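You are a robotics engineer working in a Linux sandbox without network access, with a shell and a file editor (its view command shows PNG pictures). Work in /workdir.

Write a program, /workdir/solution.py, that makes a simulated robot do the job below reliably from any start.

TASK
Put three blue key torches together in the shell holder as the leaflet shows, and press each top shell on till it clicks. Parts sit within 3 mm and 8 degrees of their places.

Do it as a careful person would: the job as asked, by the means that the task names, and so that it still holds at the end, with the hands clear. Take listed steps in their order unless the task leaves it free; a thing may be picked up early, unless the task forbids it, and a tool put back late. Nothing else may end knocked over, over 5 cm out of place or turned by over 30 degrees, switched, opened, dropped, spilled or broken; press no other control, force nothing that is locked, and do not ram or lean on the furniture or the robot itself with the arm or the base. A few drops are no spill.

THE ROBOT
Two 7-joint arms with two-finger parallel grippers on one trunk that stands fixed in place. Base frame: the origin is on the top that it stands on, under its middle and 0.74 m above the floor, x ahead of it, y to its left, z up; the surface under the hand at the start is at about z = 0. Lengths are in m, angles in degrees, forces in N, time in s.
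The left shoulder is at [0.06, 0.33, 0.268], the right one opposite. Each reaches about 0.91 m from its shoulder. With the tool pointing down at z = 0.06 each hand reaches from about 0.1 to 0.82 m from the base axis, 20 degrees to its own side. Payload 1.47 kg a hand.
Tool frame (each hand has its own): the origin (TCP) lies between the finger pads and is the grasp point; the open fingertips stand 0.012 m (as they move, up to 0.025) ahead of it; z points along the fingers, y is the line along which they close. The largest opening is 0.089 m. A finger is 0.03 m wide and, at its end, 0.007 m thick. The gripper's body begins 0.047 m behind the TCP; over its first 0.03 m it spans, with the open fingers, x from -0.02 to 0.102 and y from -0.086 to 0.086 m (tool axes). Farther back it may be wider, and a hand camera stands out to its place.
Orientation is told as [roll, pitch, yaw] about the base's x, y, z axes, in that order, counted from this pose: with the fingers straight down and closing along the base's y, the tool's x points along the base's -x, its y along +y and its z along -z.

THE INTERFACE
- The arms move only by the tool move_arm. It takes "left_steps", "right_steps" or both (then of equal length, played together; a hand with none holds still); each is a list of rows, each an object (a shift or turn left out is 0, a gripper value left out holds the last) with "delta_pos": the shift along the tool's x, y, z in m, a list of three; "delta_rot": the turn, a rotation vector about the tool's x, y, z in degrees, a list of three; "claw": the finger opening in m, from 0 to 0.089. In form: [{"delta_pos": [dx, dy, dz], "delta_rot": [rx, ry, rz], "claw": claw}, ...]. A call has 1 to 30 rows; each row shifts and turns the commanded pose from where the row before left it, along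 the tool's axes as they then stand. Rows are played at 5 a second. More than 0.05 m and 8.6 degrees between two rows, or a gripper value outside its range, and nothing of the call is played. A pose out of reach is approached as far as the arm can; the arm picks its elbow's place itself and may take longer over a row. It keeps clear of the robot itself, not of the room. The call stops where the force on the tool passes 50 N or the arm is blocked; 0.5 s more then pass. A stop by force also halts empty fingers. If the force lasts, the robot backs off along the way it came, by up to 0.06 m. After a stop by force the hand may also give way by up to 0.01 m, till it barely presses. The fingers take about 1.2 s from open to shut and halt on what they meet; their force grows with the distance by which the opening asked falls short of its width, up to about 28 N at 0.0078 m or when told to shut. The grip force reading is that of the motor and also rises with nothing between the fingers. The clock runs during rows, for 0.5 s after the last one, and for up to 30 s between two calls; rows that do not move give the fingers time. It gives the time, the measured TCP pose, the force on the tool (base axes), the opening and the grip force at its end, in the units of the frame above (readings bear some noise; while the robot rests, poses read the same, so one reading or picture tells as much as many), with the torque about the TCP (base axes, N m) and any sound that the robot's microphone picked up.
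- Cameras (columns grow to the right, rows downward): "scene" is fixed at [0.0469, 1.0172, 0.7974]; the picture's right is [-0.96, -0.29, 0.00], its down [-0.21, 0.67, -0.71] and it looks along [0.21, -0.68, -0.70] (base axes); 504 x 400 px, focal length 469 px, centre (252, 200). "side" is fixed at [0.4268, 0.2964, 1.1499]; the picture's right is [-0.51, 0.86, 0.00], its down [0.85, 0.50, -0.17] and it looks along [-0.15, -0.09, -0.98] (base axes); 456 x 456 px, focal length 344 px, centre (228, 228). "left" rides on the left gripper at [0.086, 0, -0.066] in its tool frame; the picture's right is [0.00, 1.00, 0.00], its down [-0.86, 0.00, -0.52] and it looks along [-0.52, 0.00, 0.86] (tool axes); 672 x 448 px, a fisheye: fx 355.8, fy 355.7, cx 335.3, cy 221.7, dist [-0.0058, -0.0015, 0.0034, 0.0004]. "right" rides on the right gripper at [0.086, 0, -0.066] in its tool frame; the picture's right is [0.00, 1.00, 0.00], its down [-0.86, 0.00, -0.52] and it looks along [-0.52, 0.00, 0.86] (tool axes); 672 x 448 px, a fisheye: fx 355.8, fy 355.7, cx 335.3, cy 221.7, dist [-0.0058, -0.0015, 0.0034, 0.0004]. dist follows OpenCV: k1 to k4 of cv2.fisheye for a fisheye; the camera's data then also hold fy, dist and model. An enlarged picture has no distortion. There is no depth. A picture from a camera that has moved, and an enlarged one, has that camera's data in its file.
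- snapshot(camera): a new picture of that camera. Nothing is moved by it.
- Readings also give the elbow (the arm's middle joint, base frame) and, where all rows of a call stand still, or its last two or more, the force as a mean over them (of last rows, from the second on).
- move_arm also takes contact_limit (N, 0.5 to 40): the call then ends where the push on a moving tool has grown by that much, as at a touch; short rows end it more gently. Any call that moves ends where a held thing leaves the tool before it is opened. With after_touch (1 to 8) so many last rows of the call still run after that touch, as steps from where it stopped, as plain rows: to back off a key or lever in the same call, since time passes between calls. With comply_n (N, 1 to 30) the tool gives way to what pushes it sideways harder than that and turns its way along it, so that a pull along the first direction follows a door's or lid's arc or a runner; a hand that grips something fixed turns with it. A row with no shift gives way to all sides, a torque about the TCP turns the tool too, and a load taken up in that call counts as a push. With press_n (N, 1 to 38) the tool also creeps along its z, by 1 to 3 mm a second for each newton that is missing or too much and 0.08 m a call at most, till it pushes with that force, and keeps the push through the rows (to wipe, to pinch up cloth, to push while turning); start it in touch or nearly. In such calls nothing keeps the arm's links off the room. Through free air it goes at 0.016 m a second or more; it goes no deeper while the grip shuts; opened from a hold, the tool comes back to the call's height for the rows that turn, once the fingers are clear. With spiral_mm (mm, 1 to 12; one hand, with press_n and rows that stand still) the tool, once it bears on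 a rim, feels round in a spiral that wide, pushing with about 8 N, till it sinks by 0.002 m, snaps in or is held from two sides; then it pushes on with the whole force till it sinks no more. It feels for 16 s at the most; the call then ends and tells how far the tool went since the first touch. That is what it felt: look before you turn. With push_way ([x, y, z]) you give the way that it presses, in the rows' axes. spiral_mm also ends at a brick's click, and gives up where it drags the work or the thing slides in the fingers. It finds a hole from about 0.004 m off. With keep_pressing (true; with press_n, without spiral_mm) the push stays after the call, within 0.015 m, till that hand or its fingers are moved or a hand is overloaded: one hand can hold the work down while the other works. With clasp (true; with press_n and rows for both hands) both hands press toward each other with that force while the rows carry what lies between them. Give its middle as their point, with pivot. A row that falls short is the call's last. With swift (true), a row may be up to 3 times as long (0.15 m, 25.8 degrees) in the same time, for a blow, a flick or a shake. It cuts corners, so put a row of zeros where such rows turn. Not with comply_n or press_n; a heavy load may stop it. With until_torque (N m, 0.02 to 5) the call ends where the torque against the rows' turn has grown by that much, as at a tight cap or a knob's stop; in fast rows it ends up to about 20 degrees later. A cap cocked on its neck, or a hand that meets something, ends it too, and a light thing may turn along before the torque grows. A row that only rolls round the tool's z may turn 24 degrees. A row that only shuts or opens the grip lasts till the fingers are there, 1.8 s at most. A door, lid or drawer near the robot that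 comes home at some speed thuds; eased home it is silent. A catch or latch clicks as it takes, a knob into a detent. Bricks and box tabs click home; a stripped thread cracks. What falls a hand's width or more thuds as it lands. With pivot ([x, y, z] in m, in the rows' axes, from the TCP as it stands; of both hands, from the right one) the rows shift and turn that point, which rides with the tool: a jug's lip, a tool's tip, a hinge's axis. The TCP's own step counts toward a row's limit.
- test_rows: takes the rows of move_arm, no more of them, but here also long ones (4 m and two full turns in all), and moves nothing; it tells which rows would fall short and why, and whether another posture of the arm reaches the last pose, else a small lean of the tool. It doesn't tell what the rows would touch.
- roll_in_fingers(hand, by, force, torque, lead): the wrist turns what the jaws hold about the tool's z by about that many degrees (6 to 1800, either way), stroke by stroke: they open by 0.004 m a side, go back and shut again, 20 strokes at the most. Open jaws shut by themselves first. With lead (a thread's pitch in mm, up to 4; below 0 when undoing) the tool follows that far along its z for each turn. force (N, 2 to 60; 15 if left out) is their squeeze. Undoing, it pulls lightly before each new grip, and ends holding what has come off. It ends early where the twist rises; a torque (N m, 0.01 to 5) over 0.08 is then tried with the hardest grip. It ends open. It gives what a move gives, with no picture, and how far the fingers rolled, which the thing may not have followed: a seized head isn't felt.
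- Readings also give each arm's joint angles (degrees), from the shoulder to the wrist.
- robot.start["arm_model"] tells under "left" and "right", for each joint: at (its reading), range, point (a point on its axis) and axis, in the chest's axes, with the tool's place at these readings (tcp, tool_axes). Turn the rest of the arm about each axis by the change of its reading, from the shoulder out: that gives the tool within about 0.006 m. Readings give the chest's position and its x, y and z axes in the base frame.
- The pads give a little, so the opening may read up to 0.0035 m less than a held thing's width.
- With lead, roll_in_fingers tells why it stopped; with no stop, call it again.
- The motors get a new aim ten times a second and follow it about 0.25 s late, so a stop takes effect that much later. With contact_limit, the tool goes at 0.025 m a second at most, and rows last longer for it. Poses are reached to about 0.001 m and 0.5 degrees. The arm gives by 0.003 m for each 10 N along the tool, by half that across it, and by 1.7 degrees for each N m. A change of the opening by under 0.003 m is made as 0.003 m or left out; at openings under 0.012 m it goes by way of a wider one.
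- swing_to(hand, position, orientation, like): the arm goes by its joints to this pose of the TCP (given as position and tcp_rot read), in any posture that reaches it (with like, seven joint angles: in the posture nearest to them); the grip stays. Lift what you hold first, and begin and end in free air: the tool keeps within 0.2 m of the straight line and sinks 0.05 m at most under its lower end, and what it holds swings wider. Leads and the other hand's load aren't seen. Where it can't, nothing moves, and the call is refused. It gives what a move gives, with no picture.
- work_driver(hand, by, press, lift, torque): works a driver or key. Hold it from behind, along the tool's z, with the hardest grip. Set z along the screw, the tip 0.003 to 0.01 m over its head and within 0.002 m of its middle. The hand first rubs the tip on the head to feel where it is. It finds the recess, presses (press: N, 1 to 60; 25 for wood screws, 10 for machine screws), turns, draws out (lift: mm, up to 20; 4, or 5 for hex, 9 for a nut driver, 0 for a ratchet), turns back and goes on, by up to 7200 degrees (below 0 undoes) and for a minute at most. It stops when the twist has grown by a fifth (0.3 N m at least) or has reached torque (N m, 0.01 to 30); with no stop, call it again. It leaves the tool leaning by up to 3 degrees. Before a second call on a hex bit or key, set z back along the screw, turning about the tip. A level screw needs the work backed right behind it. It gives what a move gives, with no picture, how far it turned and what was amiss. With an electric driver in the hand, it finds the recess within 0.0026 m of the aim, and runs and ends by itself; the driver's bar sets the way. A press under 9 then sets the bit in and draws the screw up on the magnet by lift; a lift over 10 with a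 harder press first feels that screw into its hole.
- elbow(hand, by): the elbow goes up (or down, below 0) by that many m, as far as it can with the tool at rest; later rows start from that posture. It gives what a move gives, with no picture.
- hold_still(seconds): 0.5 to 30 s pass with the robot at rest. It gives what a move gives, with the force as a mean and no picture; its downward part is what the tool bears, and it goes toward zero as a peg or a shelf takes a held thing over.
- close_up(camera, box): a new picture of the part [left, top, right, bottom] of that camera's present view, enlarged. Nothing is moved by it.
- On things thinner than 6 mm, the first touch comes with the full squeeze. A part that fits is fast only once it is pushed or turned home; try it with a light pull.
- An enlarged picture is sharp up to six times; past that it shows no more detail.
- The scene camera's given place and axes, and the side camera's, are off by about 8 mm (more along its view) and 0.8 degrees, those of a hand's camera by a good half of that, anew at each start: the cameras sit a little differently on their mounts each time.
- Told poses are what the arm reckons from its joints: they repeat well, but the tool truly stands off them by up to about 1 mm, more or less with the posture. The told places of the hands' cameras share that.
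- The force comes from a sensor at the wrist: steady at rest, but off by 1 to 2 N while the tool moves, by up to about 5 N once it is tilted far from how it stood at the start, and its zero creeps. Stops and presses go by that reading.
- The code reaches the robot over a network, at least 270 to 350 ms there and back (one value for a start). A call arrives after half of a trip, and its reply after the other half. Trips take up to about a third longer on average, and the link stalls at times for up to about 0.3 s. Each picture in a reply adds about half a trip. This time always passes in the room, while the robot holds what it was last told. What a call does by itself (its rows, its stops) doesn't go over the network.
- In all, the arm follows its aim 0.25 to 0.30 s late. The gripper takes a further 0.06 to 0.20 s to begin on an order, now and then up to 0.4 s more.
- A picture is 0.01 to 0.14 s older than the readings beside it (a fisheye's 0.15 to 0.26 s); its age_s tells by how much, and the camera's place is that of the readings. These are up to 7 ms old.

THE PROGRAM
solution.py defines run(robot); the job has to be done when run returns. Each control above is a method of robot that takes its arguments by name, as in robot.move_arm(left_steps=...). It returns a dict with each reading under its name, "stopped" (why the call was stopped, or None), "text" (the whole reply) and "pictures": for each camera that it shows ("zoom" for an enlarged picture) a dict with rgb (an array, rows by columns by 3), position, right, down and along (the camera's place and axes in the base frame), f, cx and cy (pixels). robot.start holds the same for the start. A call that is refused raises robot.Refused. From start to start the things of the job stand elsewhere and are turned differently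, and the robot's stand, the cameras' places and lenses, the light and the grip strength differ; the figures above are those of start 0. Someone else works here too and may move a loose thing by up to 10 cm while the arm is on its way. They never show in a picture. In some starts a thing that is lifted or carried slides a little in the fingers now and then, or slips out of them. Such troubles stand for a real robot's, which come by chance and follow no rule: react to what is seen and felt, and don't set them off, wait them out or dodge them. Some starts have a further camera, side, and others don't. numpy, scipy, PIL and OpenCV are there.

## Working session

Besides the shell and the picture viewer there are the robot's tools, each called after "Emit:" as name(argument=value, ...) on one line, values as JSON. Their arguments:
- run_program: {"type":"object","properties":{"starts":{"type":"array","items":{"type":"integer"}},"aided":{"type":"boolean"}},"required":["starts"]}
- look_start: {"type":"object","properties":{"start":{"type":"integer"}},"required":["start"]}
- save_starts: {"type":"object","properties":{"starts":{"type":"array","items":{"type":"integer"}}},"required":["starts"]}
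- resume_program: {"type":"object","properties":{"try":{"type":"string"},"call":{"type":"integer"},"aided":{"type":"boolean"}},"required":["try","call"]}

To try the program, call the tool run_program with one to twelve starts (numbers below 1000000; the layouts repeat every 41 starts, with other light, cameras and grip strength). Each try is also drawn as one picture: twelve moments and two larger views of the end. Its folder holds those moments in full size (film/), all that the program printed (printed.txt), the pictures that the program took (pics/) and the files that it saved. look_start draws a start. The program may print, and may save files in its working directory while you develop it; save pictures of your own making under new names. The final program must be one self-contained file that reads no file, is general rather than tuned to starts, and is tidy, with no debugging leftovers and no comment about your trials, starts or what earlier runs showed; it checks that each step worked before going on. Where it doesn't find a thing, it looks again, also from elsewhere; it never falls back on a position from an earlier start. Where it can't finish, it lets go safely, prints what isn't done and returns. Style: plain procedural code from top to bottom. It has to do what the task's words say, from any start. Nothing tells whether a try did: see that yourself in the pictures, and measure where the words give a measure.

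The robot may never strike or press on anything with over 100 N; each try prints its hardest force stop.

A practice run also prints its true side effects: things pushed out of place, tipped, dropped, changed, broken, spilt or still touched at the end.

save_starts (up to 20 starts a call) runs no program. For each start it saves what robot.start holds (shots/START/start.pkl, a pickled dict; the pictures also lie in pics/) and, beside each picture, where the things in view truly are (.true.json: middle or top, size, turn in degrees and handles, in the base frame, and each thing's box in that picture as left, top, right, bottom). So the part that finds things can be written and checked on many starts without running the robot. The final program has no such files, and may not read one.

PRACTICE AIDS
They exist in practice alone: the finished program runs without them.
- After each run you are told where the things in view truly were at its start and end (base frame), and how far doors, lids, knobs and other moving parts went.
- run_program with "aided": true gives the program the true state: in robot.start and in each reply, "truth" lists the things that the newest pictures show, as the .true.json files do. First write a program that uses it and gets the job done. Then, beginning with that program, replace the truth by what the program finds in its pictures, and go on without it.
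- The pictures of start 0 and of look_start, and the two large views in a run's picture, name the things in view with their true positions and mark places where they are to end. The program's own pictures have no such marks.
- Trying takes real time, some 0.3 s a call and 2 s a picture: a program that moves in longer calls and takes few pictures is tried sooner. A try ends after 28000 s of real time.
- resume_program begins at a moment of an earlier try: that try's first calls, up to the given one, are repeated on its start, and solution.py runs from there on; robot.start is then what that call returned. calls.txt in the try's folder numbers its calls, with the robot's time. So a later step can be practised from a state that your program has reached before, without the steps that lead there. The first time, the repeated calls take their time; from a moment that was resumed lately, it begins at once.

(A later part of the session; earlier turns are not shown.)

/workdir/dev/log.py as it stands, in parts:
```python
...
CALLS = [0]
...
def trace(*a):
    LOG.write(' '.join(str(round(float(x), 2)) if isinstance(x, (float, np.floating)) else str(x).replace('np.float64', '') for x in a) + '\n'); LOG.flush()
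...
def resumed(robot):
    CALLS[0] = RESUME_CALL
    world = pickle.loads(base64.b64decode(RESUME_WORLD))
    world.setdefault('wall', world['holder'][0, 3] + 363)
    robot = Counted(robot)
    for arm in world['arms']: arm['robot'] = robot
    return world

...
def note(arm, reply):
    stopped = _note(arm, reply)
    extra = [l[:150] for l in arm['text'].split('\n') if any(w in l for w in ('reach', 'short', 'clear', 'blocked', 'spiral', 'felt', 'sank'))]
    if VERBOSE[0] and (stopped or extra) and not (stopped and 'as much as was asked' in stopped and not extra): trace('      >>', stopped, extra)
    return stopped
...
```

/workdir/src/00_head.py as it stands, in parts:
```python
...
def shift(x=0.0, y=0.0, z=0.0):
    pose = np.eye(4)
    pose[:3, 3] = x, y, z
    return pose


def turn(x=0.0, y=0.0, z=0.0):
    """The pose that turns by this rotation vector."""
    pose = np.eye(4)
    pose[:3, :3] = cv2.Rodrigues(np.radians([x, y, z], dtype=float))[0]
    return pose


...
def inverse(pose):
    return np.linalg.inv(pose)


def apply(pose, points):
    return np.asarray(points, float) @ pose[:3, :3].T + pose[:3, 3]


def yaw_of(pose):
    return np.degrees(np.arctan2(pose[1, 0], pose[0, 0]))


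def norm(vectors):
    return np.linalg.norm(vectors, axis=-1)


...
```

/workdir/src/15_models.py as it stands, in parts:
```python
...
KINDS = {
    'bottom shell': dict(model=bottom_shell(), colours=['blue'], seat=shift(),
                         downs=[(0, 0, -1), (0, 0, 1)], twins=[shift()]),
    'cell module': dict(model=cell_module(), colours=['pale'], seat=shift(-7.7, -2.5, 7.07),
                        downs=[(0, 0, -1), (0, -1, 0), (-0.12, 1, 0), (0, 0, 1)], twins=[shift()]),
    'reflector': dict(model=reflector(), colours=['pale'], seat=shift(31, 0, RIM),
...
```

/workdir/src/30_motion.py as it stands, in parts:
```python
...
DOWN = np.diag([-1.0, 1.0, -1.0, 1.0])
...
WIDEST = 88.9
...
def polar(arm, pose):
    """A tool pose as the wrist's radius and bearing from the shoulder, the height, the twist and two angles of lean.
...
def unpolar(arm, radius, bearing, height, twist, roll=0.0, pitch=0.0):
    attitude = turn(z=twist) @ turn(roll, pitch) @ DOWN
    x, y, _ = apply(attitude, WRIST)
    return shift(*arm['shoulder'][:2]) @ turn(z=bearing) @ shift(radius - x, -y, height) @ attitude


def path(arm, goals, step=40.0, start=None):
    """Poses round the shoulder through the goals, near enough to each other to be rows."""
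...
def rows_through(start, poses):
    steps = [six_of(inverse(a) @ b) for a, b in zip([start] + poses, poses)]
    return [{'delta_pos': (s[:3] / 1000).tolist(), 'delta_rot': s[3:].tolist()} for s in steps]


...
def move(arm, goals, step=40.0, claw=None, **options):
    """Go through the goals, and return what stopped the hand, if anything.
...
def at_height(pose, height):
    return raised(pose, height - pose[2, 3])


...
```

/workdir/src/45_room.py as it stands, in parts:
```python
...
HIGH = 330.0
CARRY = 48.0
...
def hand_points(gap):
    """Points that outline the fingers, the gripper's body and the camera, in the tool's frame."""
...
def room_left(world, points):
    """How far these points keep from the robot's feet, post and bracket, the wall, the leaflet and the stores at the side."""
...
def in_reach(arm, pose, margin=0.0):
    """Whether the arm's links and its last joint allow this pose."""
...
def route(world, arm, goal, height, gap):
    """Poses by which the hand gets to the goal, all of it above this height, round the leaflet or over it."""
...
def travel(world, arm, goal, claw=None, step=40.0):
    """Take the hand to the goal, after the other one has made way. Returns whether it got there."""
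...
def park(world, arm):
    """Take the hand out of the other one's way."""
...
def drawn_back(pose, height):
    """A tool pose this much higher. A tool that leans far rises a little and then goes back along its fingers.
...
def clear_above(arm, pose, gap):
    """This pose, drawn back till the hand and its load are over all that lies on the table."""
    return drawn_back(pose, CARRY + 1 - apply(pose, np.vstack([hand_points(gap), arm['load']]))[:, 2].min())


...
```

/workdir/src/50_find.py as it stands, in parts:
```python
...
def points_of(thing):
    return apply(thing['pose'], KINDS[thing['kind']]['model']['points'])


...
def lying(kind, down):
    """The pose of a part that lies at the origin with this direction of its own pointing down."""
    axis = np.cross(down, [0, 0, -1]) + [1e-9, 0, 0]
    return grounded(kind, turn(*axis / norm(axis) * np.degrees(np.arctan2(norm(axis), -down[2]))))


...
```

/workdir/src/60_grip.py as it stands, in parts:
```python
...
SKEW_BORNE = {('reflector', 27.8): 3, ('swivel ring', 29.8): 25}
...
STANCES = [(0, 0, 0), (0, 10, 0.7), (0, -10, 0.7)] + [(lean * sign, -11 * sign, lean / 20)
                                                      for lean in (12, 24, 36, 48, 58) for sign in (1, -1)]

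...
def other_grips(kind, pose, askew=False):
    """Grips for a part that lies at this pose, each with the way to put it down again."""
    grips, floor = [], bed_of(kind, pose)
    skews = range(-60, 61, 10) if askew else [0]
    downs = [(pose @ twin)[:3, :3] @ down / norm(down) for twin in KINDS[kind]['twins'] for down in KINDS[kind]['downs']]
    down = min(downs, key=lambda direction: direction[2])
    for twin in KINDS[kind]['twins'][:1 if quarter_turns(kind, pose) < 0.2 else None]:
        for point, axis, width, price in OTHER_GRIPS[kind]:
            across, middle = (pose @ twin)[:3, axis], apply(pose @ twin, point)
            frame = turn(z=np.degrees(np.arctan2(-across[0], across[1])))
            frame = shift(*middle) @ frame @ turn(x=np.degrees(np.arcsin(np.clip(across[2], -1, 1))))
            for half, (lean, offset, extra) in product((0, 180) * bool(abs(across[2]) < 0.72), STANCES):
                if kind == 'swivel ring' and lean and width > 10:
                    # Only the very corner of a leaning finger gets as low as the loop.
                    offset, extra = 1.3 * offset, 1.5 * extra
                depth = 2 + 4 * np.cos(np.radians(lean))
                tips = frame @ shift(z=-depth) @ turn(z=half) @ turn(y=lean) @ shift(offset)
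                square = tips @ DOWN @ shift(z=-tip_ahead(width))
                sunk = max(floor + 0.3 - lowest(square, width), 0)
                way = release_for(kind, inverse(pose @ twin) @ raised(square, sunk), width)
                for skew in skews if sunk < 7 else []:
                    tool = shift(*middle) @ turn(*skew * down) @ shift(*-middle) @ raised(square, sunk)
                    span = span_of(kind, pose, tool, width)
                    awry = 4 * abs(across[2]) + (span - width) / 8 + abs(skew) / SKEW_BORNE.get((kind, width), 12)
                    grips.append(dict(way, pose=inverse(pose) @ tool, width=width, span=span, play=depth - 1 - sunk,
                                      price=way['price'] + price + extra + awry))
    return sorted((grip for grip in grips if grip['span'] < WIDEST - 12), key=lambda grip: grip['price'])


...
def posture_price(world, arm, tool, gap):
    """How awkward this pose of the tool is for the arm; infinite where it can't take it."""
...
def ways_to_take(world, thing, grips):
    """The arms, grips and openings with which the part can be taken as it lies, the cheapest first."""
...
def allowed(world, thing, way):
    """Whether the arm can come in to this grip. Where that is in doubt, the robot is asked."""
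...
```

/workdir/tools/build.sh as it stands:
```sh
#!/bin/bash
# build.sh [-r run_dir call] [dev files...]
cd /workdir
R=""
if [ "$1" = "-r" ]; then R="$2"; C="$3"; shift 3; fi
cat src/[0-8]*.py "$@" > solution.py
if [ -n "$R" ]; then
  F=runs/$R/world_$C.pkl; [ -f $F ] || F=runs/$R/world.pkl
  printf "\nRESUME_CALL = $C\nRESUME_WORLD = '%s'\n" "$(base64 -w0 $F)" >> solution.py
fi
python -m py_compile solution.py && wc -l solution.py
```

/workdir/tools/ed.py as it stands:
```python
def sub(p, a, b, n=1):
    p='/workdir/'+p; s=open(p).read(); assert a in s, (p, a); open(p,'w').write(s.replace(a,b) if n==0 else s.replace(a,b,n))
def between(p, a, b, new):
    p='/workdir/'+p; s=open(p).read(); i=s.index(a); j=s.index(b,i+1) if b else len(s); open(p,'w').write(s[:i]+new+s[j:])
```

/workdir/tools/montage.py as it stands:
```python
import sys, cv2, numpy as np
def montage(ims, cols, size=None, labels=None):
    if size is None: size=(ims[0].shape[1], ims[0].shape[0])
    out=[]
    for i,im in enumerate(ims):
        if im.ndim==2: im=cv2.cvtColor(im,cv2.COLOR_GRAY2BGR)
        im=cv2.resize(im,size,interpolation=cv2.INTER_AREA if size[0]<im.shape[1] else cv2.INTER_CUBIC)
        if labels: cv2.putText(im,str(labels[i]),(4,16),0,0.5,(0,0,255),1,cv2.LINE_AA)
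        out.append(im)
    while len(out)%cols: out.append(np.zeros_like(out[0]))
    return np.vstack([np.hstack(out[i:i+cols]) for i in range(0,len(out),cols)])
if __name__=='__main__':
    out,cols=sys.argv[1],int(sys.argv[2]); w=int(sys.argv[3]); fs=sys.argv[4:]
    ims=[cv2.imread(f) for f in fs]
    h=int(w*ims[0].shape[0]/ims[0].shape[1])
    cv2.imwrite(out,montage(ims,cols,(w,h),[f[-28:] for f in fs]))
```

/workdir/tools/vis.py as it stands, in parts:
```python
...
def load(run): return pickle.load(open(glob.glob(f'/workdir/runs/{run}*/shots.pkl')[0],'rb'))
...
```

```bash
cd /workdir; cp -r src /tmp/src_bak_0950; python - <<'E'
exec(open('tools/ed.py').read())
sub('src/60_grip.py',"awry = 4 * abs(across[2]) + (span - width) / 8 + abs(skew) / SKEW_BORNE.get((kind, width), 12)",
"awry = abs(skew) / SKEW_BORNE.get((kind, width), 12) * (1 + abs(lean) / 30)\n                    awry += 4 * abs(across[2]) + (span - width) / 8")
E
cat > /tmp/c.py <<'E'

def run(robot):
    world = resumed(robot)
    for arm in world['arms']:
        note(arm, robot.start); arm['aim'] = arm['pose']; arm['parked'] = False
        move(arm, [at_height(arm['pose'], HIGH + 10)], claw=WIDEST)
    thing = min(world['things'], key=lambda t: norm(t['pose'][:2, 3] - [28, 247]))
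    park(world, world['arms'][1])
    arm = world['arms'][0]
    travel(world, arm, unpolar(arm, 330, 0, HIGH, 180))
    STANCES[3:] = [(lean * sign, -11 * sign, lean / 20) for lean in (24, 30, 36, 42, 48, 58) for sign in (1, -1)]
    for grip in other_grips('button', thing['pose'], True):
        tool = thing['pose'] @ grip['pose']; gap = grip['span'] + 6
        room = room_left(world, apply(tool, hand_points(gap)))
        if room < -2 or not in_reach(arm, tool): continue
        above = clear_above(arm, tool, gap)
        poses = path(arm, route(world, arm, above, CARRY, gap) or [above])
        poses = poses[::-(len(poses) // 21 + 1)][::-1] + [drawn_back(tool, height) for height in (30, 24, 19, 14, 9, 5, 0)]
        rows = rows_through(arm['aim'], poses); rows[0]['claw'] = gap / 1000
        text = arm['robot'].test_rows(left_steps=rows)['text']
        trace(round(grip['price'], 1), grip['width'], polar(arm, tool).round(), round(yaw_of(tool @ DOWN)), 'room', room, 'pp', posture_price(world, arm, tool, gap), len(rows), text[:400])
E
tools/build.sh -r 086_start135 79 dev/log.py /tmp/c.py
```

```text
2032 solution.py
```

Emit:
run_program(starts=[135])

```text
start 135: the program ran to its end; ended at 30 s after 29 calls; force stops 0; side effects: none; picture: runs/087_start135/film.png
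truly, at the start (base frame, m): bottom shell middle [0.292, 0.316, 0.01], turned -19.0 degrees; cell module middle [0.383, 0.472, 0.009], turned 39.0 degrees; lamp reflector middle [0.093, 0.001, 0.011], turned 86.0 degrees; large button middle [0.453, 0.059, 0.004], turned 74.0 degrees; swivel ring middle [0.276, -0.064, 0.013], turned -1.0 degrees; bottom shell middle [0.288, 0.452, 0.01], turned -66.0 degrees; cell module middle [0.209, 0.559, 0.009], turned -120.0 degrees; lamp reflector middle [0.173, 0.181, 0.012], turned -108.0 degrees; large button middle [0.203, 0.39, 0.004], turned -164.0 degrees; swivel ring middle [0.275, -0.12, 0.013], turned -1.0 degrees; bottom shell middle [0.412, 0.531, 0.01], turned -3.0 degrees; cell module middle [0.438, 0.233, 0.009], turned -135.0 degrees; lamp reflector middle [0.148, -0.038, 0.012], turned 24.0 degrees; swivel ring middle [0.274, -0.176, 0.013], turned -1.0 degrees; top shell middle [0.155, -0.194, 0.008], turned -109.0 degrees; top shell middle [0.458, -0.199, 0.008], turned 175.0 degrees
truly, at the end (base frame, m): bottom shell middle [0.292, 0.316, 0.01], turned -19.0 degrees; cell module middle [0.383, 0.472, 0.009], turned 39.0 degrees; lamp reflector middle [0.093, 0.001, 0.011], turned 86.0 degrees; large button middle [0.453, 0.059, 0.004], turned 74.0 degrees; swivel ring middle [0.276, -0.064, 0.013], turned -1.0 degrees; bottom shell middle [0.288, 0.452, 0.01], turned -66.0 degrees; cell module middle [0.209, 0.559, 0.009], turned -120.0 degrees; lamp reflector middle [0.173, 0.181, 0.012], turned -108.0 degrees; large button middle [0.203, 0.39, 0.004], turned -164.0 degrees; swivel ring middle [0.275, -0.12, 0.013], turned -1.0 degrees; bottom shell middle [0.412, 0.531, 0.01], turned -3.0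 degrees; cell module middle [0.438, 0.233, 0.009], turned -135.0 degrees; lamp reflector middle [0.148, -0.038, 0.012], turned 24.0 degrees; swivel ring middle [0.274, -0.176, 0.013], turned -1.0 degrees; top shell middle [0.155, -0.194, 0.008], turned -109.0 degrees; top shell middle [0.458, -0.199, 0.008], turned 175.0 degrees
```

```bash
cd /workdir; cat runs/087_start135/log.txt | sed 's/left hand would fall short/FS/; s/the arm would meet the robot.s body/BODY/g' | cut -c1-330
```

```text
1.5 11.9 [211. -97.  29. 189.   0. -30.] 92 room 3.82 pp 7.24 23 FS: row 21 (row 21: BODY; short by 0.006 m and 0.0 degrees; another posture of the arm reaches the last pose)
1.8 11.9 [235. -96.  29. 188.   0. -36.] 92 room 4.24 pp inf 24 every row is in reach
3.3 11.9 [207. -91.  29. 193.   0. -30.] 102 room 2.07 pp 7.59 23 FS: row 21, 22 (row 21: BODY; short by 0.008 m and 0.0 degrees; no clear posture reaches the last pose from here; it does with the tool turned by [6.0, -25.0, -15.0] degrees about the base axes)
3.3 11.9 [ 214. -103.   30.  185.    0.  -30.] 82 room 5.72 pp 3.86 24 every row is in reach
3.8 11.9 [231. -90.  29. 192.   0. -36.] 102 room 3.12 pp 7.38 22 FS: row 20, 21 (row 20: BODY; short by 0.004 m and 0.0 degrees; no clear posture reaches the last pose from here; it does with the tool turned by [5.0, -24.0, -18.0] degrees about the base axes)
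3.8 11.9 [ 238. -102.   29.  185.    0.  -36.] 82 room 6.21 pp inf 25 every row is in reach
5.0 11.9 [ 215. -109.   30.  181.    0.  -30.] 72 room 7.99 pp 3.4 26 every row is in reach
5.6 11.9 [ 240. -109.   29.  181.    0.  -36.] 72 room 8.48 pp inf 21 every row is in reach
5.6 11.9 [224. -83.  29. 196.   0. -36.] 112 room 0.9 pp inf 22 FS: row 19, 20, 21 (row 19: BODY; short by 0.006 m and 0.0 degrees; no clear posture reaches the last pose from here)
6.7 11.9 [ 215. -115.   30.  177.    0.  -30.] 62 room 7.47 pp 3.51 18 FS: row 16, 17, 18 (row 16: BODY; short by 0.008 m and 0.0 degrees; no clear posture reaches the last pose from here; it does with the tool turned by [12.0, 23.0, 15.0] degrees about the base axes)
7.5 11.9 [ 239. -115.   29.  177.    0.  -36.] 62 room 7.97 pp 3.41 22 FS: row 21, 22 (row 21: BODY; short by 0.006 m and 0.0 degrees; no clear posture reaches the last pose from here; it does with the tool turned by [-5.0, 12.0, 6.0] degrees about the base axes)
8.0 11.9 [296. -79.  26.  12.  -0.  58.] -68 room 5.45 pp inf 22 FS: row 21, 22 (row 21: BODY; short by 0.008 m and 0.0 degrees; no clear posture reaches the last pose from here; it does with the tool turned by [12.0, -1.0, -9.0] degrees about the base axes)
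8.4 11.9 [ 213. -120.   30.  173.    0.  -30.] 52 room 4.97 pp 4.01 18 FS: row 14, 15, 16, 17, 18 (row 14: BODY; short by 0.006 m and 0.0 degrees; no clear posture reaches the last pose from here)
9.3 11.9 [ 237. -121.   29.  174.    0.  -36.] 52 room 5.46 pp 3.91 22 FS: row 20, 21, 22 (row 20: BODY; short by 0.01 m and 0.0 degrees; no clear posture reaches the last pose from here; it does with the tool turned by [15.0, 19.0, 18.0] degrees about the base axes)
10.4 11.9 [287. -72.  26.  14.  -0.  58.] -58 room 5.25 pp inf 27 FS: row 25, 26, 27 (row 25: BODY; short by 0.004 m and 0.0 degrees; no clear posture reaches the last pose from here)
11.1 13.1 [ 213. -120.   29.  173.    0.  -30.] 52 room 4.29 pp 4.14 18 FS: row 14, 15, 16, 17, 18 (row 14: BODY; short by 0.007 m and 0.0 degrees; no clear posture reaches the last pose from here)
12.2 13.1 [ 238. -121.   29.  173.    0.  -36.] 52 room 4.79 pp 4.04 22 FS: row 20, 21, 22 (row 20: BODY; short by 0.01 m and 0.0 degrees; no clear posture reaches the last pose from here; it does with the tool turned by [15.0, 19.0, 18.0] degrees about the base axes)
12.8 13.1 [ 215. -114.   29.  177.    0.  -30.] 62 room 6.94 pp 3.61 18 FS: row 15, 16, 17, 18 (row 15: BODY; short by 0.006 m and 0.0 degrees; no clear posture reaches the last pose from here; it does with the tool turned by [12.0, 23.0, 15.0] degrees about the base axes)
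12.9 11.9 [277. -64.  26.  17.  -0.  58.] -48 room 4.06 pp inf 26 FS: row 24, 25, 26 (row 24: BODY; short by 0.016 m and 0.0 degrees; no clear posture reaches the last pose from here)
14.1 13.1 [ 240. -115.   29.  177.    0.  -36.] 62 room 7.46 pp 3.51 22 FS: row 21, 22 (row 21: BODY; short by 0.007 m and 0.0 degrees; no clear posture reaches the last pose from here; it does with the tool turned by [6.0, 11.0, 9.0] degrees about the base axes)
16.4 13.1 [276. -64.  26.  16.  -0.  58.] -48 room 3.37 pp inf 26 FS: row 24, 25, 26 (row 24: BODY; short by 0.016 m and 0.0 degrees; no clear posture reaches the last pose from here)
18.9 13.1 [287. -72.  26.  14.  -0.  58.] -58 room 3.94 pp inf 27 FS: row 25, 26, 27 (row 25: BODY; short by 0.004 m and 0.0 degrees; no clear posture reaches the last pose from here)
```

```bash
cd /workdir; python - <<'E'
exec(open('tools/ed.py').read())
sub('src/60_grip.py',"for lean in (12, 24, 36, 48, 58) for sign","for lean in (12, 18, 24, 30, 36, 42, 48, 58) for sign")
sub('src/60_grip.py',"grips.append(dict(way, pose=inverse(pose) @ tool, width=width,","grips.append(dict(way, skew=skew, pose=inverse(pose) @ tool, width=width,")
E
cat > /tmp/cov.py <<'E'
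exec(open('/workdir/tools/vis.py').read())
import time
seed=int(sys.argv[1]); rng=np.random.default_rng(seed)
ws=pickle.load(open('/tmp/firstworlds.pkl','rb'))
keys=[k for k in ws if k>=123]
for n in range(int(sys.argv[2])):
    w=dict(ws[keys[rng.integers(len(keys))]]); 
    for a in w['arms']: a['parked']=False; a['failed']=[]
    kind=['reflector', 'button', 'cell module', 'top shell', 'button', 'bottom shell'][n%6]
    while True:
        p=np.array([rng.uniform(25,630),w['holder'][1,3]+rng.uniform(-480,480),0])
        t=dict(kind=kind,pose=shift(*p)@turn(z=rng.uniform(0,360))@lying(kind,KINDS[kind]['downs'][0]))
        r=room_left(w,points_of(t))
        if 13<r<35 and p[0]>300: break
    w['things']=[t]; t0=time.time()
    ways=ways_to_take(w,t,other_grips(kind,t['pose'],True))
    rel=(p-w['leaflet'][:3,3])[:2].round()
    if ways:
        b=ways[0]; pl=polar(b['arm'],t['pose']@b['pose'])
        print(kind[:4],p[:2].round(),rel,'room',round(r),'n',len(ways),'price',round(b['price'],1),b['arm']['hand'],'lean',round(pl[5]),'skew',b['skew'],b['width'],'r',round(pl[0]),'cpu',round(time.time()-t0,1),flush=True)
    else: print(kind[:4],p[:2].round(),rel,'room',round(r),'NONE',round(yaw_of(t['pose'])),flush=True)
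E
(python /tmp/cov.py 1 72 > /tmp/cov1.txt &  python /tmp/cov.py 2 72 > /tmp/cov2.txt; wait); cat /tmp/cov[12].txt | grep NONE; cat /tmp/cov[12].txt | grep -v NONE | awk '{for(i=1;i<=NF;i++) if($i=="price") p=$(i+1); if(p>7) print}'
```

```text
butt [628.  23.] [ 123. -242.] room 16 n 13 price 10.3 right lean 58 skew 0 11.9 r 591 cpu 2.4
top  [425. 303.] [-53.  80.] room 26 n 95 price 11.5 left lean 18 skew 50 44.4 r 312 cpu 1.3
bott [ 613. -133.] [ 132. -275.] room 20 n 8 price 20.3 right lean -30 skew 40 32.7 r 559 cpu 2.2
bott [486. 136.] [-43. -33.] room 21 n 457 price 12.7 left lean -42 skew 30 44.4 r 501 cpu 2.5
butt [575. 685.] [ 55. 252.] room 31 n 55 price 8.5 left lean 58 skew 0 13.1 r 538 cpu 1.8
butt [ 605. -103.] [ 124. -245.] room 26 n 45 price 11.1 right lean -36 skew 30 11.9 r 553 cpu 2.4
bott [436. 343.] [-42. 120.] room 19 n 236 price 8.0 left lean 30 skew 10 44.4 r 351 cpu 2.1
butt [ 501. -194.] [  29. -237.] room 17 n 34 price 13.2 right lean 58 skew 0 13.1 r 537 cpu 2.6
bott [ 608. -225.] [ 136. -268.] room 19 n 9 price 13.4 right lean -24 skew 50 44.4 r 545 cpu 2.1
butt [ 622. -268.] [  96. -242.] room 22 n 30 price 9.6 right lean 58 skew 0 11.9 r 489 cpu 2.1
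bott [445. 284.] [-60.  19.] room 31 n 232 price 9.6 left lean -42 skew 0 44.4 r 331 cpu 1.9
butt [ 624. -113.] [ 146. -234.] room 15 n 7 price 20.3 right lean 58 skew -30 11.9 r 517 cpu 2.2
top  [605. 229.] [ 64. 249.] room 16 n 18 price 25.2 left lean 42 skew 0 32.7 r 361 cpu 1.5
butt [604. -11.] [ 126. -234.] room 15 n 4 price 15.4 right lean 58 skew -10 13.1 r 537 cpu 2.5
bott [453. 412.] [-67. -21.] room 34 n 64 price 8.7 left lean -12 skew -40 44.4 r 366 cpu 1.9
bott [ 513. -136.] [  35. -257.] room 19 n 46 price 19.9 right lean 58 skew -50 44.4 r 266 cpu 2.3
```

```bash
cd /workdir; cat > dev/cover.py <<'E'

def run(robot):
    world = resumed(robot)
    for arm in world['arms']:
        note(arm, robot.start); arm['aim'] = arm['pose']; arm['parked'] = False
        move(arm, [at_height(arm['pose'], HIGH + 10)], claw=WIDEST)
    rng = np.random.default_rng(5)
    LOG2 = open('cover.txt', 'w')
    for n in range(72):
        kind = ['reflector', 'button', 'cell module', 'button', 'top shell', 'button', 'cell module', 'bottom shell'][n % 8]
        while True:
            p = np.array([rng.uniform(20, 200), rng.uniform(-480, 480), 0])
            thing = dict(kind=kind, pose=shift(*p) @ turn(z=rng.uniform(0, 360)) @ lying(kind, KINDS[kind]['downs'][0]))
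            r = room_left(world, points_of(thing))
            if (15 if abs(p[1]) < 150 else 22) < r < 36 and norm(p) > 72: break
        world['things'] = [thing]
        c0, t0 = CALLS[0], time.process_time()
        ways = ways_to_take(world, thing, other_grips(kind, thing['pose'], True))
        found = next((w for w in ways[:60] if allowed(world, thing, w)), None)
        LOG2.write('%s at %s room %d yaw %d: ways %d calls %d cpu %.0f -> %s\n' % (kind[:4], p[:2].round(), r, yaw_of(thing['pose']), len(ways), CALLS[0] - c0, time.process_time() - t0,
            found and (found['arm']['hand'], polar(found['arm'], thing['pose'] @ found['pose']).round().astype(int).tolist(), found['width'], 'skew', found['skew'], float(round(found['price'], 1)))))
        LOG2.flush()
E
tools/build.sh -r 086_start135 79 dev/log.py dev/cover.py
```

```text
2033 solution.py
```

Emit:
run_program(starts=[135])

```text
start 135: the program ran to its end; ended at 119 s after 84 calls; force stops 0; side effects: none; picture: runs/088_start135/film.png
truly, at the start (base frame, m): bottom shell middle [0.292, 0.316, 0.01], turned -19.0 degrees; cell module middle [0.383, 0.472, 0.009], turned 39.0 degrees; lamp reflector middle [0.093, 0.001, 0.011], turned 86.0 degrees; large button middle [0.453, 0.059, 0.004], turned 74.0 degrees; swivel ring middle [0.276, -0.064, 0.013], turned -1.0 degrees; bottom shell middle [0.288, 0.452, 0.01], turned -66.0 degrees; cell module middle [0.209, 0.559, 0.009], turned -120.0 degrees; lamp reflector middle [0.173, 0.181, 0.012], turned -108.0 degrees; large button middle [0.203, 0.39, 0.004], turned -164.0 degrees; swivel ring middle [0.275, -0.12, 0.013], turned -1.0 degrees; bottom shell middle [0.412, 0.531, 0.01], turned -3.0 degrees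; cell module middle [0.438, 0.233, 0.009], turned -135.0 degrees; lamp reflector middle [0.148, -0.038, 0.012], turned 24.0 degrees; swivel ring middle [0.274, -0.176, 0.013], turned -1.0 degrees; top shell middle [0.155, -0.194, 0.008], turned -109.0 degrees; top shell middle [0.458, -0.199, 0.008], turned 175.0 degrees
truly, at the end (base frame, m): bottom shell middle [0.292, 0.316, 0.01], turned -19.0 degrees; cell module middle [0.383, 0.472, 0.009], turned 39.0 degrees; lamp reflector middle [0.093, 0.001, 0.011], turned 86.0 degrees; large button middle [0.453, 0.059, 0.004], turned 74.0 degrees; swivel ring middle [0.276, -0.064, 0.013], turned -1.0 degrees; bottom shell middle [0.288, 0.452, 0.01], turned -66.0 degrees; cell module middle [0.209, 0.559, 0.009], turned -120.0 degrees; lamp reflector middle [0.173, 0.181, 0.012], turned -108.0 degrees; large button middle [0.203, 0.39, 0.004], turned -164.0 degrees; swivel ring middle [0.275, -0.12, 0.013], turned -1.0 degrees; bottom shell middle [0.412, 0.531, 0.01], turned -3.0 degrees; cell module middle [0.438, 0.233, 0.009], turned -135.0 degrees; lamp reflector middle [0.148, -0.038, 0.012], turned 24.0 degrees; swivel ring middle [0.274, -0.176, 0.013], turned -1.0 degrees; top shell middle [0.155, -0.194, 0.008], turned -109.0 degrees; top shell middle [0.458, -0.199, 0.008], turned 175.0 degrees
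```

```bash
cd /workdir; grep -c . runs/088_start135/cover.txt; grep None runs/088_start135/cover.txt; grep -v None runs/088_start135/cover.txt | awk '{p=$NF; sub(/\)/,"",p); if(p+0>8) print}'
```

```text
72
refl at [  71. -428.] room 23 yaw 138: ways 0 calls 0 cpu 1 -> None
butt at [  20. -422.] room 35 yaw 77: ways 0 calls 0 cpu 1 -> None
butt at [  85. -422.] room 31 yaw 99: ways 0 calls 0 cpu 1 -> None
refl at [ 113. -414.] room 27 yaw -148: ways 2 calls 2 cpu 1 -> None
butt at [  20. -469.] room 25 yaw 176: ways 0 calls 0 cpu 1 -> None
top  at [  92. -429.] room 23 yaw -169: ways 0 calls 0 cpu 1 -> None
butt at [  50. -419.] room 25 yaw 50: ways 0 calls 0 cpu 1 -> None
top  at [ 49. 432.] room 24 yaw -162: ways 5 calls 5 cpu 1 -> None
refl at [ 106. -415.] room 22 yaw 98: ways 1 calls 1 cpu 1 -> None
butt at [  43. -423.] room 29 yaw 71: ways 0 calls 0 cpu 1 -> None
cell at [ 170. -461.] room 25 yaw -159: ways 31 calls 1 cpu 1 -> ('right', [285, 4, 28, 37, 0, 58], 13.9, 'skew', -20, 12.8)
butt at [ 164. -462.] room 32 yaw 24: ways 18 calls 2 cpu 1 -> ('right', [266, 6, 27, 39, 0, 58], 11.9, 'skew', -20, 10.4)
butt at [  53. -236.] room 29 yaw -36: ways 33 calls 3 cpu 1 -> ('left', [376, -76, 27, 140, 0, 58], 13.1, 'skew', -10, 11.4)
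top  at [96. 49.] room 35 yaw -79: ways 54 calls 1 cpu 1 -> ('right', [464, 83, 30, 167, 0, -18], 44.4, 'skew', 30, 12.6)
butt at [147. 310.] room 25 yaw 2: ways 52 calls 4 cpu 1 -> ('left', [240, -10, 30, 182, 0, -36], 11.9, 'skew', 10, 9.9)
cell at [151. 326.] room 26 yaw 81: ways 29 calls 1 cpu 1 -> ('left', [240, -7, 30, 178, 0, -36], 32, 'skew', 0, 8.5)
top  at [ 42. 225.] room 24 yaw 16: ways 5 calls 1 cpu 1 -> ('left', [232, -120, 28, 167, 0, -30], 44.4, 'skew', -30, 11.5)
refl at [ 137. -389.] room 25 yaw -30: ways 20 calls 1 cpu 1 -> ('right', [206, -34, 36, 183, 0, -24], 27.8, 'skew', 0, 9.1)
butt at [ 148. -296.] room 29 yaw 169: ways 71 calls 4 cpu 1 -> ('left', [620, -70, 30, 270, 0, -30], 11.9, 'skew', -30, 8.8)
refl at [  58. -230.] room 28 yaw 140: ways 46 calls 2 cpu 1 -> ('right', [245, 66, 33, 189, -15, -35], 21.7, 'skew', -20, 9.9)
bott at [ 147. -265.] room 25 yaw -70: ways 41 calls 1 cpu 1 -> ('right', [250, 64, 31, 196, 0, -36], 44.4, 'skew', 30, 10.3)
butt at [133. 282.] room 22 yaw 109: ways 51 calls 2 cpu 1 -> ('right', [454, 66, 27, 233, 0, 58], 11.9, 'skew', -10, 14.9)
refl at [ 55. 236.] room 22 yaw -145: ways 39 calls 1 cpu 1 -> ('left', [248, -76, 33, 166, 15, -35], 21.7, 'skew', 30, 12.1)
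butt at [37. 69.] room 24 yaw 86: ways 72 calls 8 cpu 2 -> ('left', [219, -91, 28, 338, 0, -12], 11.9, 'skew', 20, 13.4)
butt at [ 127. -273.] room 23 yaw -17: ways 49 calls 1 cpu 1 -> ('left', [438, -67, 27, 130, 0, 58], 13.1, 'skew', 10, 15.9)
butt at [120. 264.] room 24 yaw -169: ways 60 calls 1 cpu 1 -> ('right', [386, 75, 27, 205, 0, 58], 13.1, 'skew', 0, 12.3)
butt at [ 122. -269.] room 22 yaw -109: ways 49 calls 1 cpu 1 -> ('left', [412, -70, 27, 141, 0, 58], 11.9, 'skew', 0, 10.9)
bott at [ 159. -436.] room 22 yaw 60: ways 63 calls 1 cpu 1 -> ('right', [253, 7, 37, 213, 0, -42], 32.7, 'skew', 20, 11.1)
```

```bash
cd /workdir; python - <<'E'
exec(open('tools/ed.py').read())
sub('src/60_grip.py',"grips.append(dict(way, skew=skew, pose=","grips.append(dict(way, pose=")
E
cat dev/first.py; cat tools/odd.sh; tools/build.sh dev/log.py dev/first.py
```

```text
_run = run
def run(robot):
    try:
        if 'RESUME_CALL' in globals():
            world = resumed(robot)
            assemble(world)
            finish(world)
        else:
            _run(Counted(robot))
    except TimeoutError:
        print('DEV TIME LIMIT')
#!/bin/bash
# odd.sh run_prefix : unusual lines of each log
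for d in /workdir/runs/$1_start*; do echo "== $(basename $d) $(cat $d/printed.txt | head -5 | cut -c1-200 | tr '\n' ' ')"; grep -n "STUCK\|FAILED\|LOST\|BAD\|MISPL\|NO WAY\|GIVING\|SHORT\|SEARCH\|hunt\|REFUSED\|ASKEW\|NO CLICK\|ROLL\|SPIRAL\|blocked" $d/log.txt | sed 's/  */ /g; s/\[ /[/g' | cut -c1-150 | head -${2:-14}; done
2020 solution.py
```

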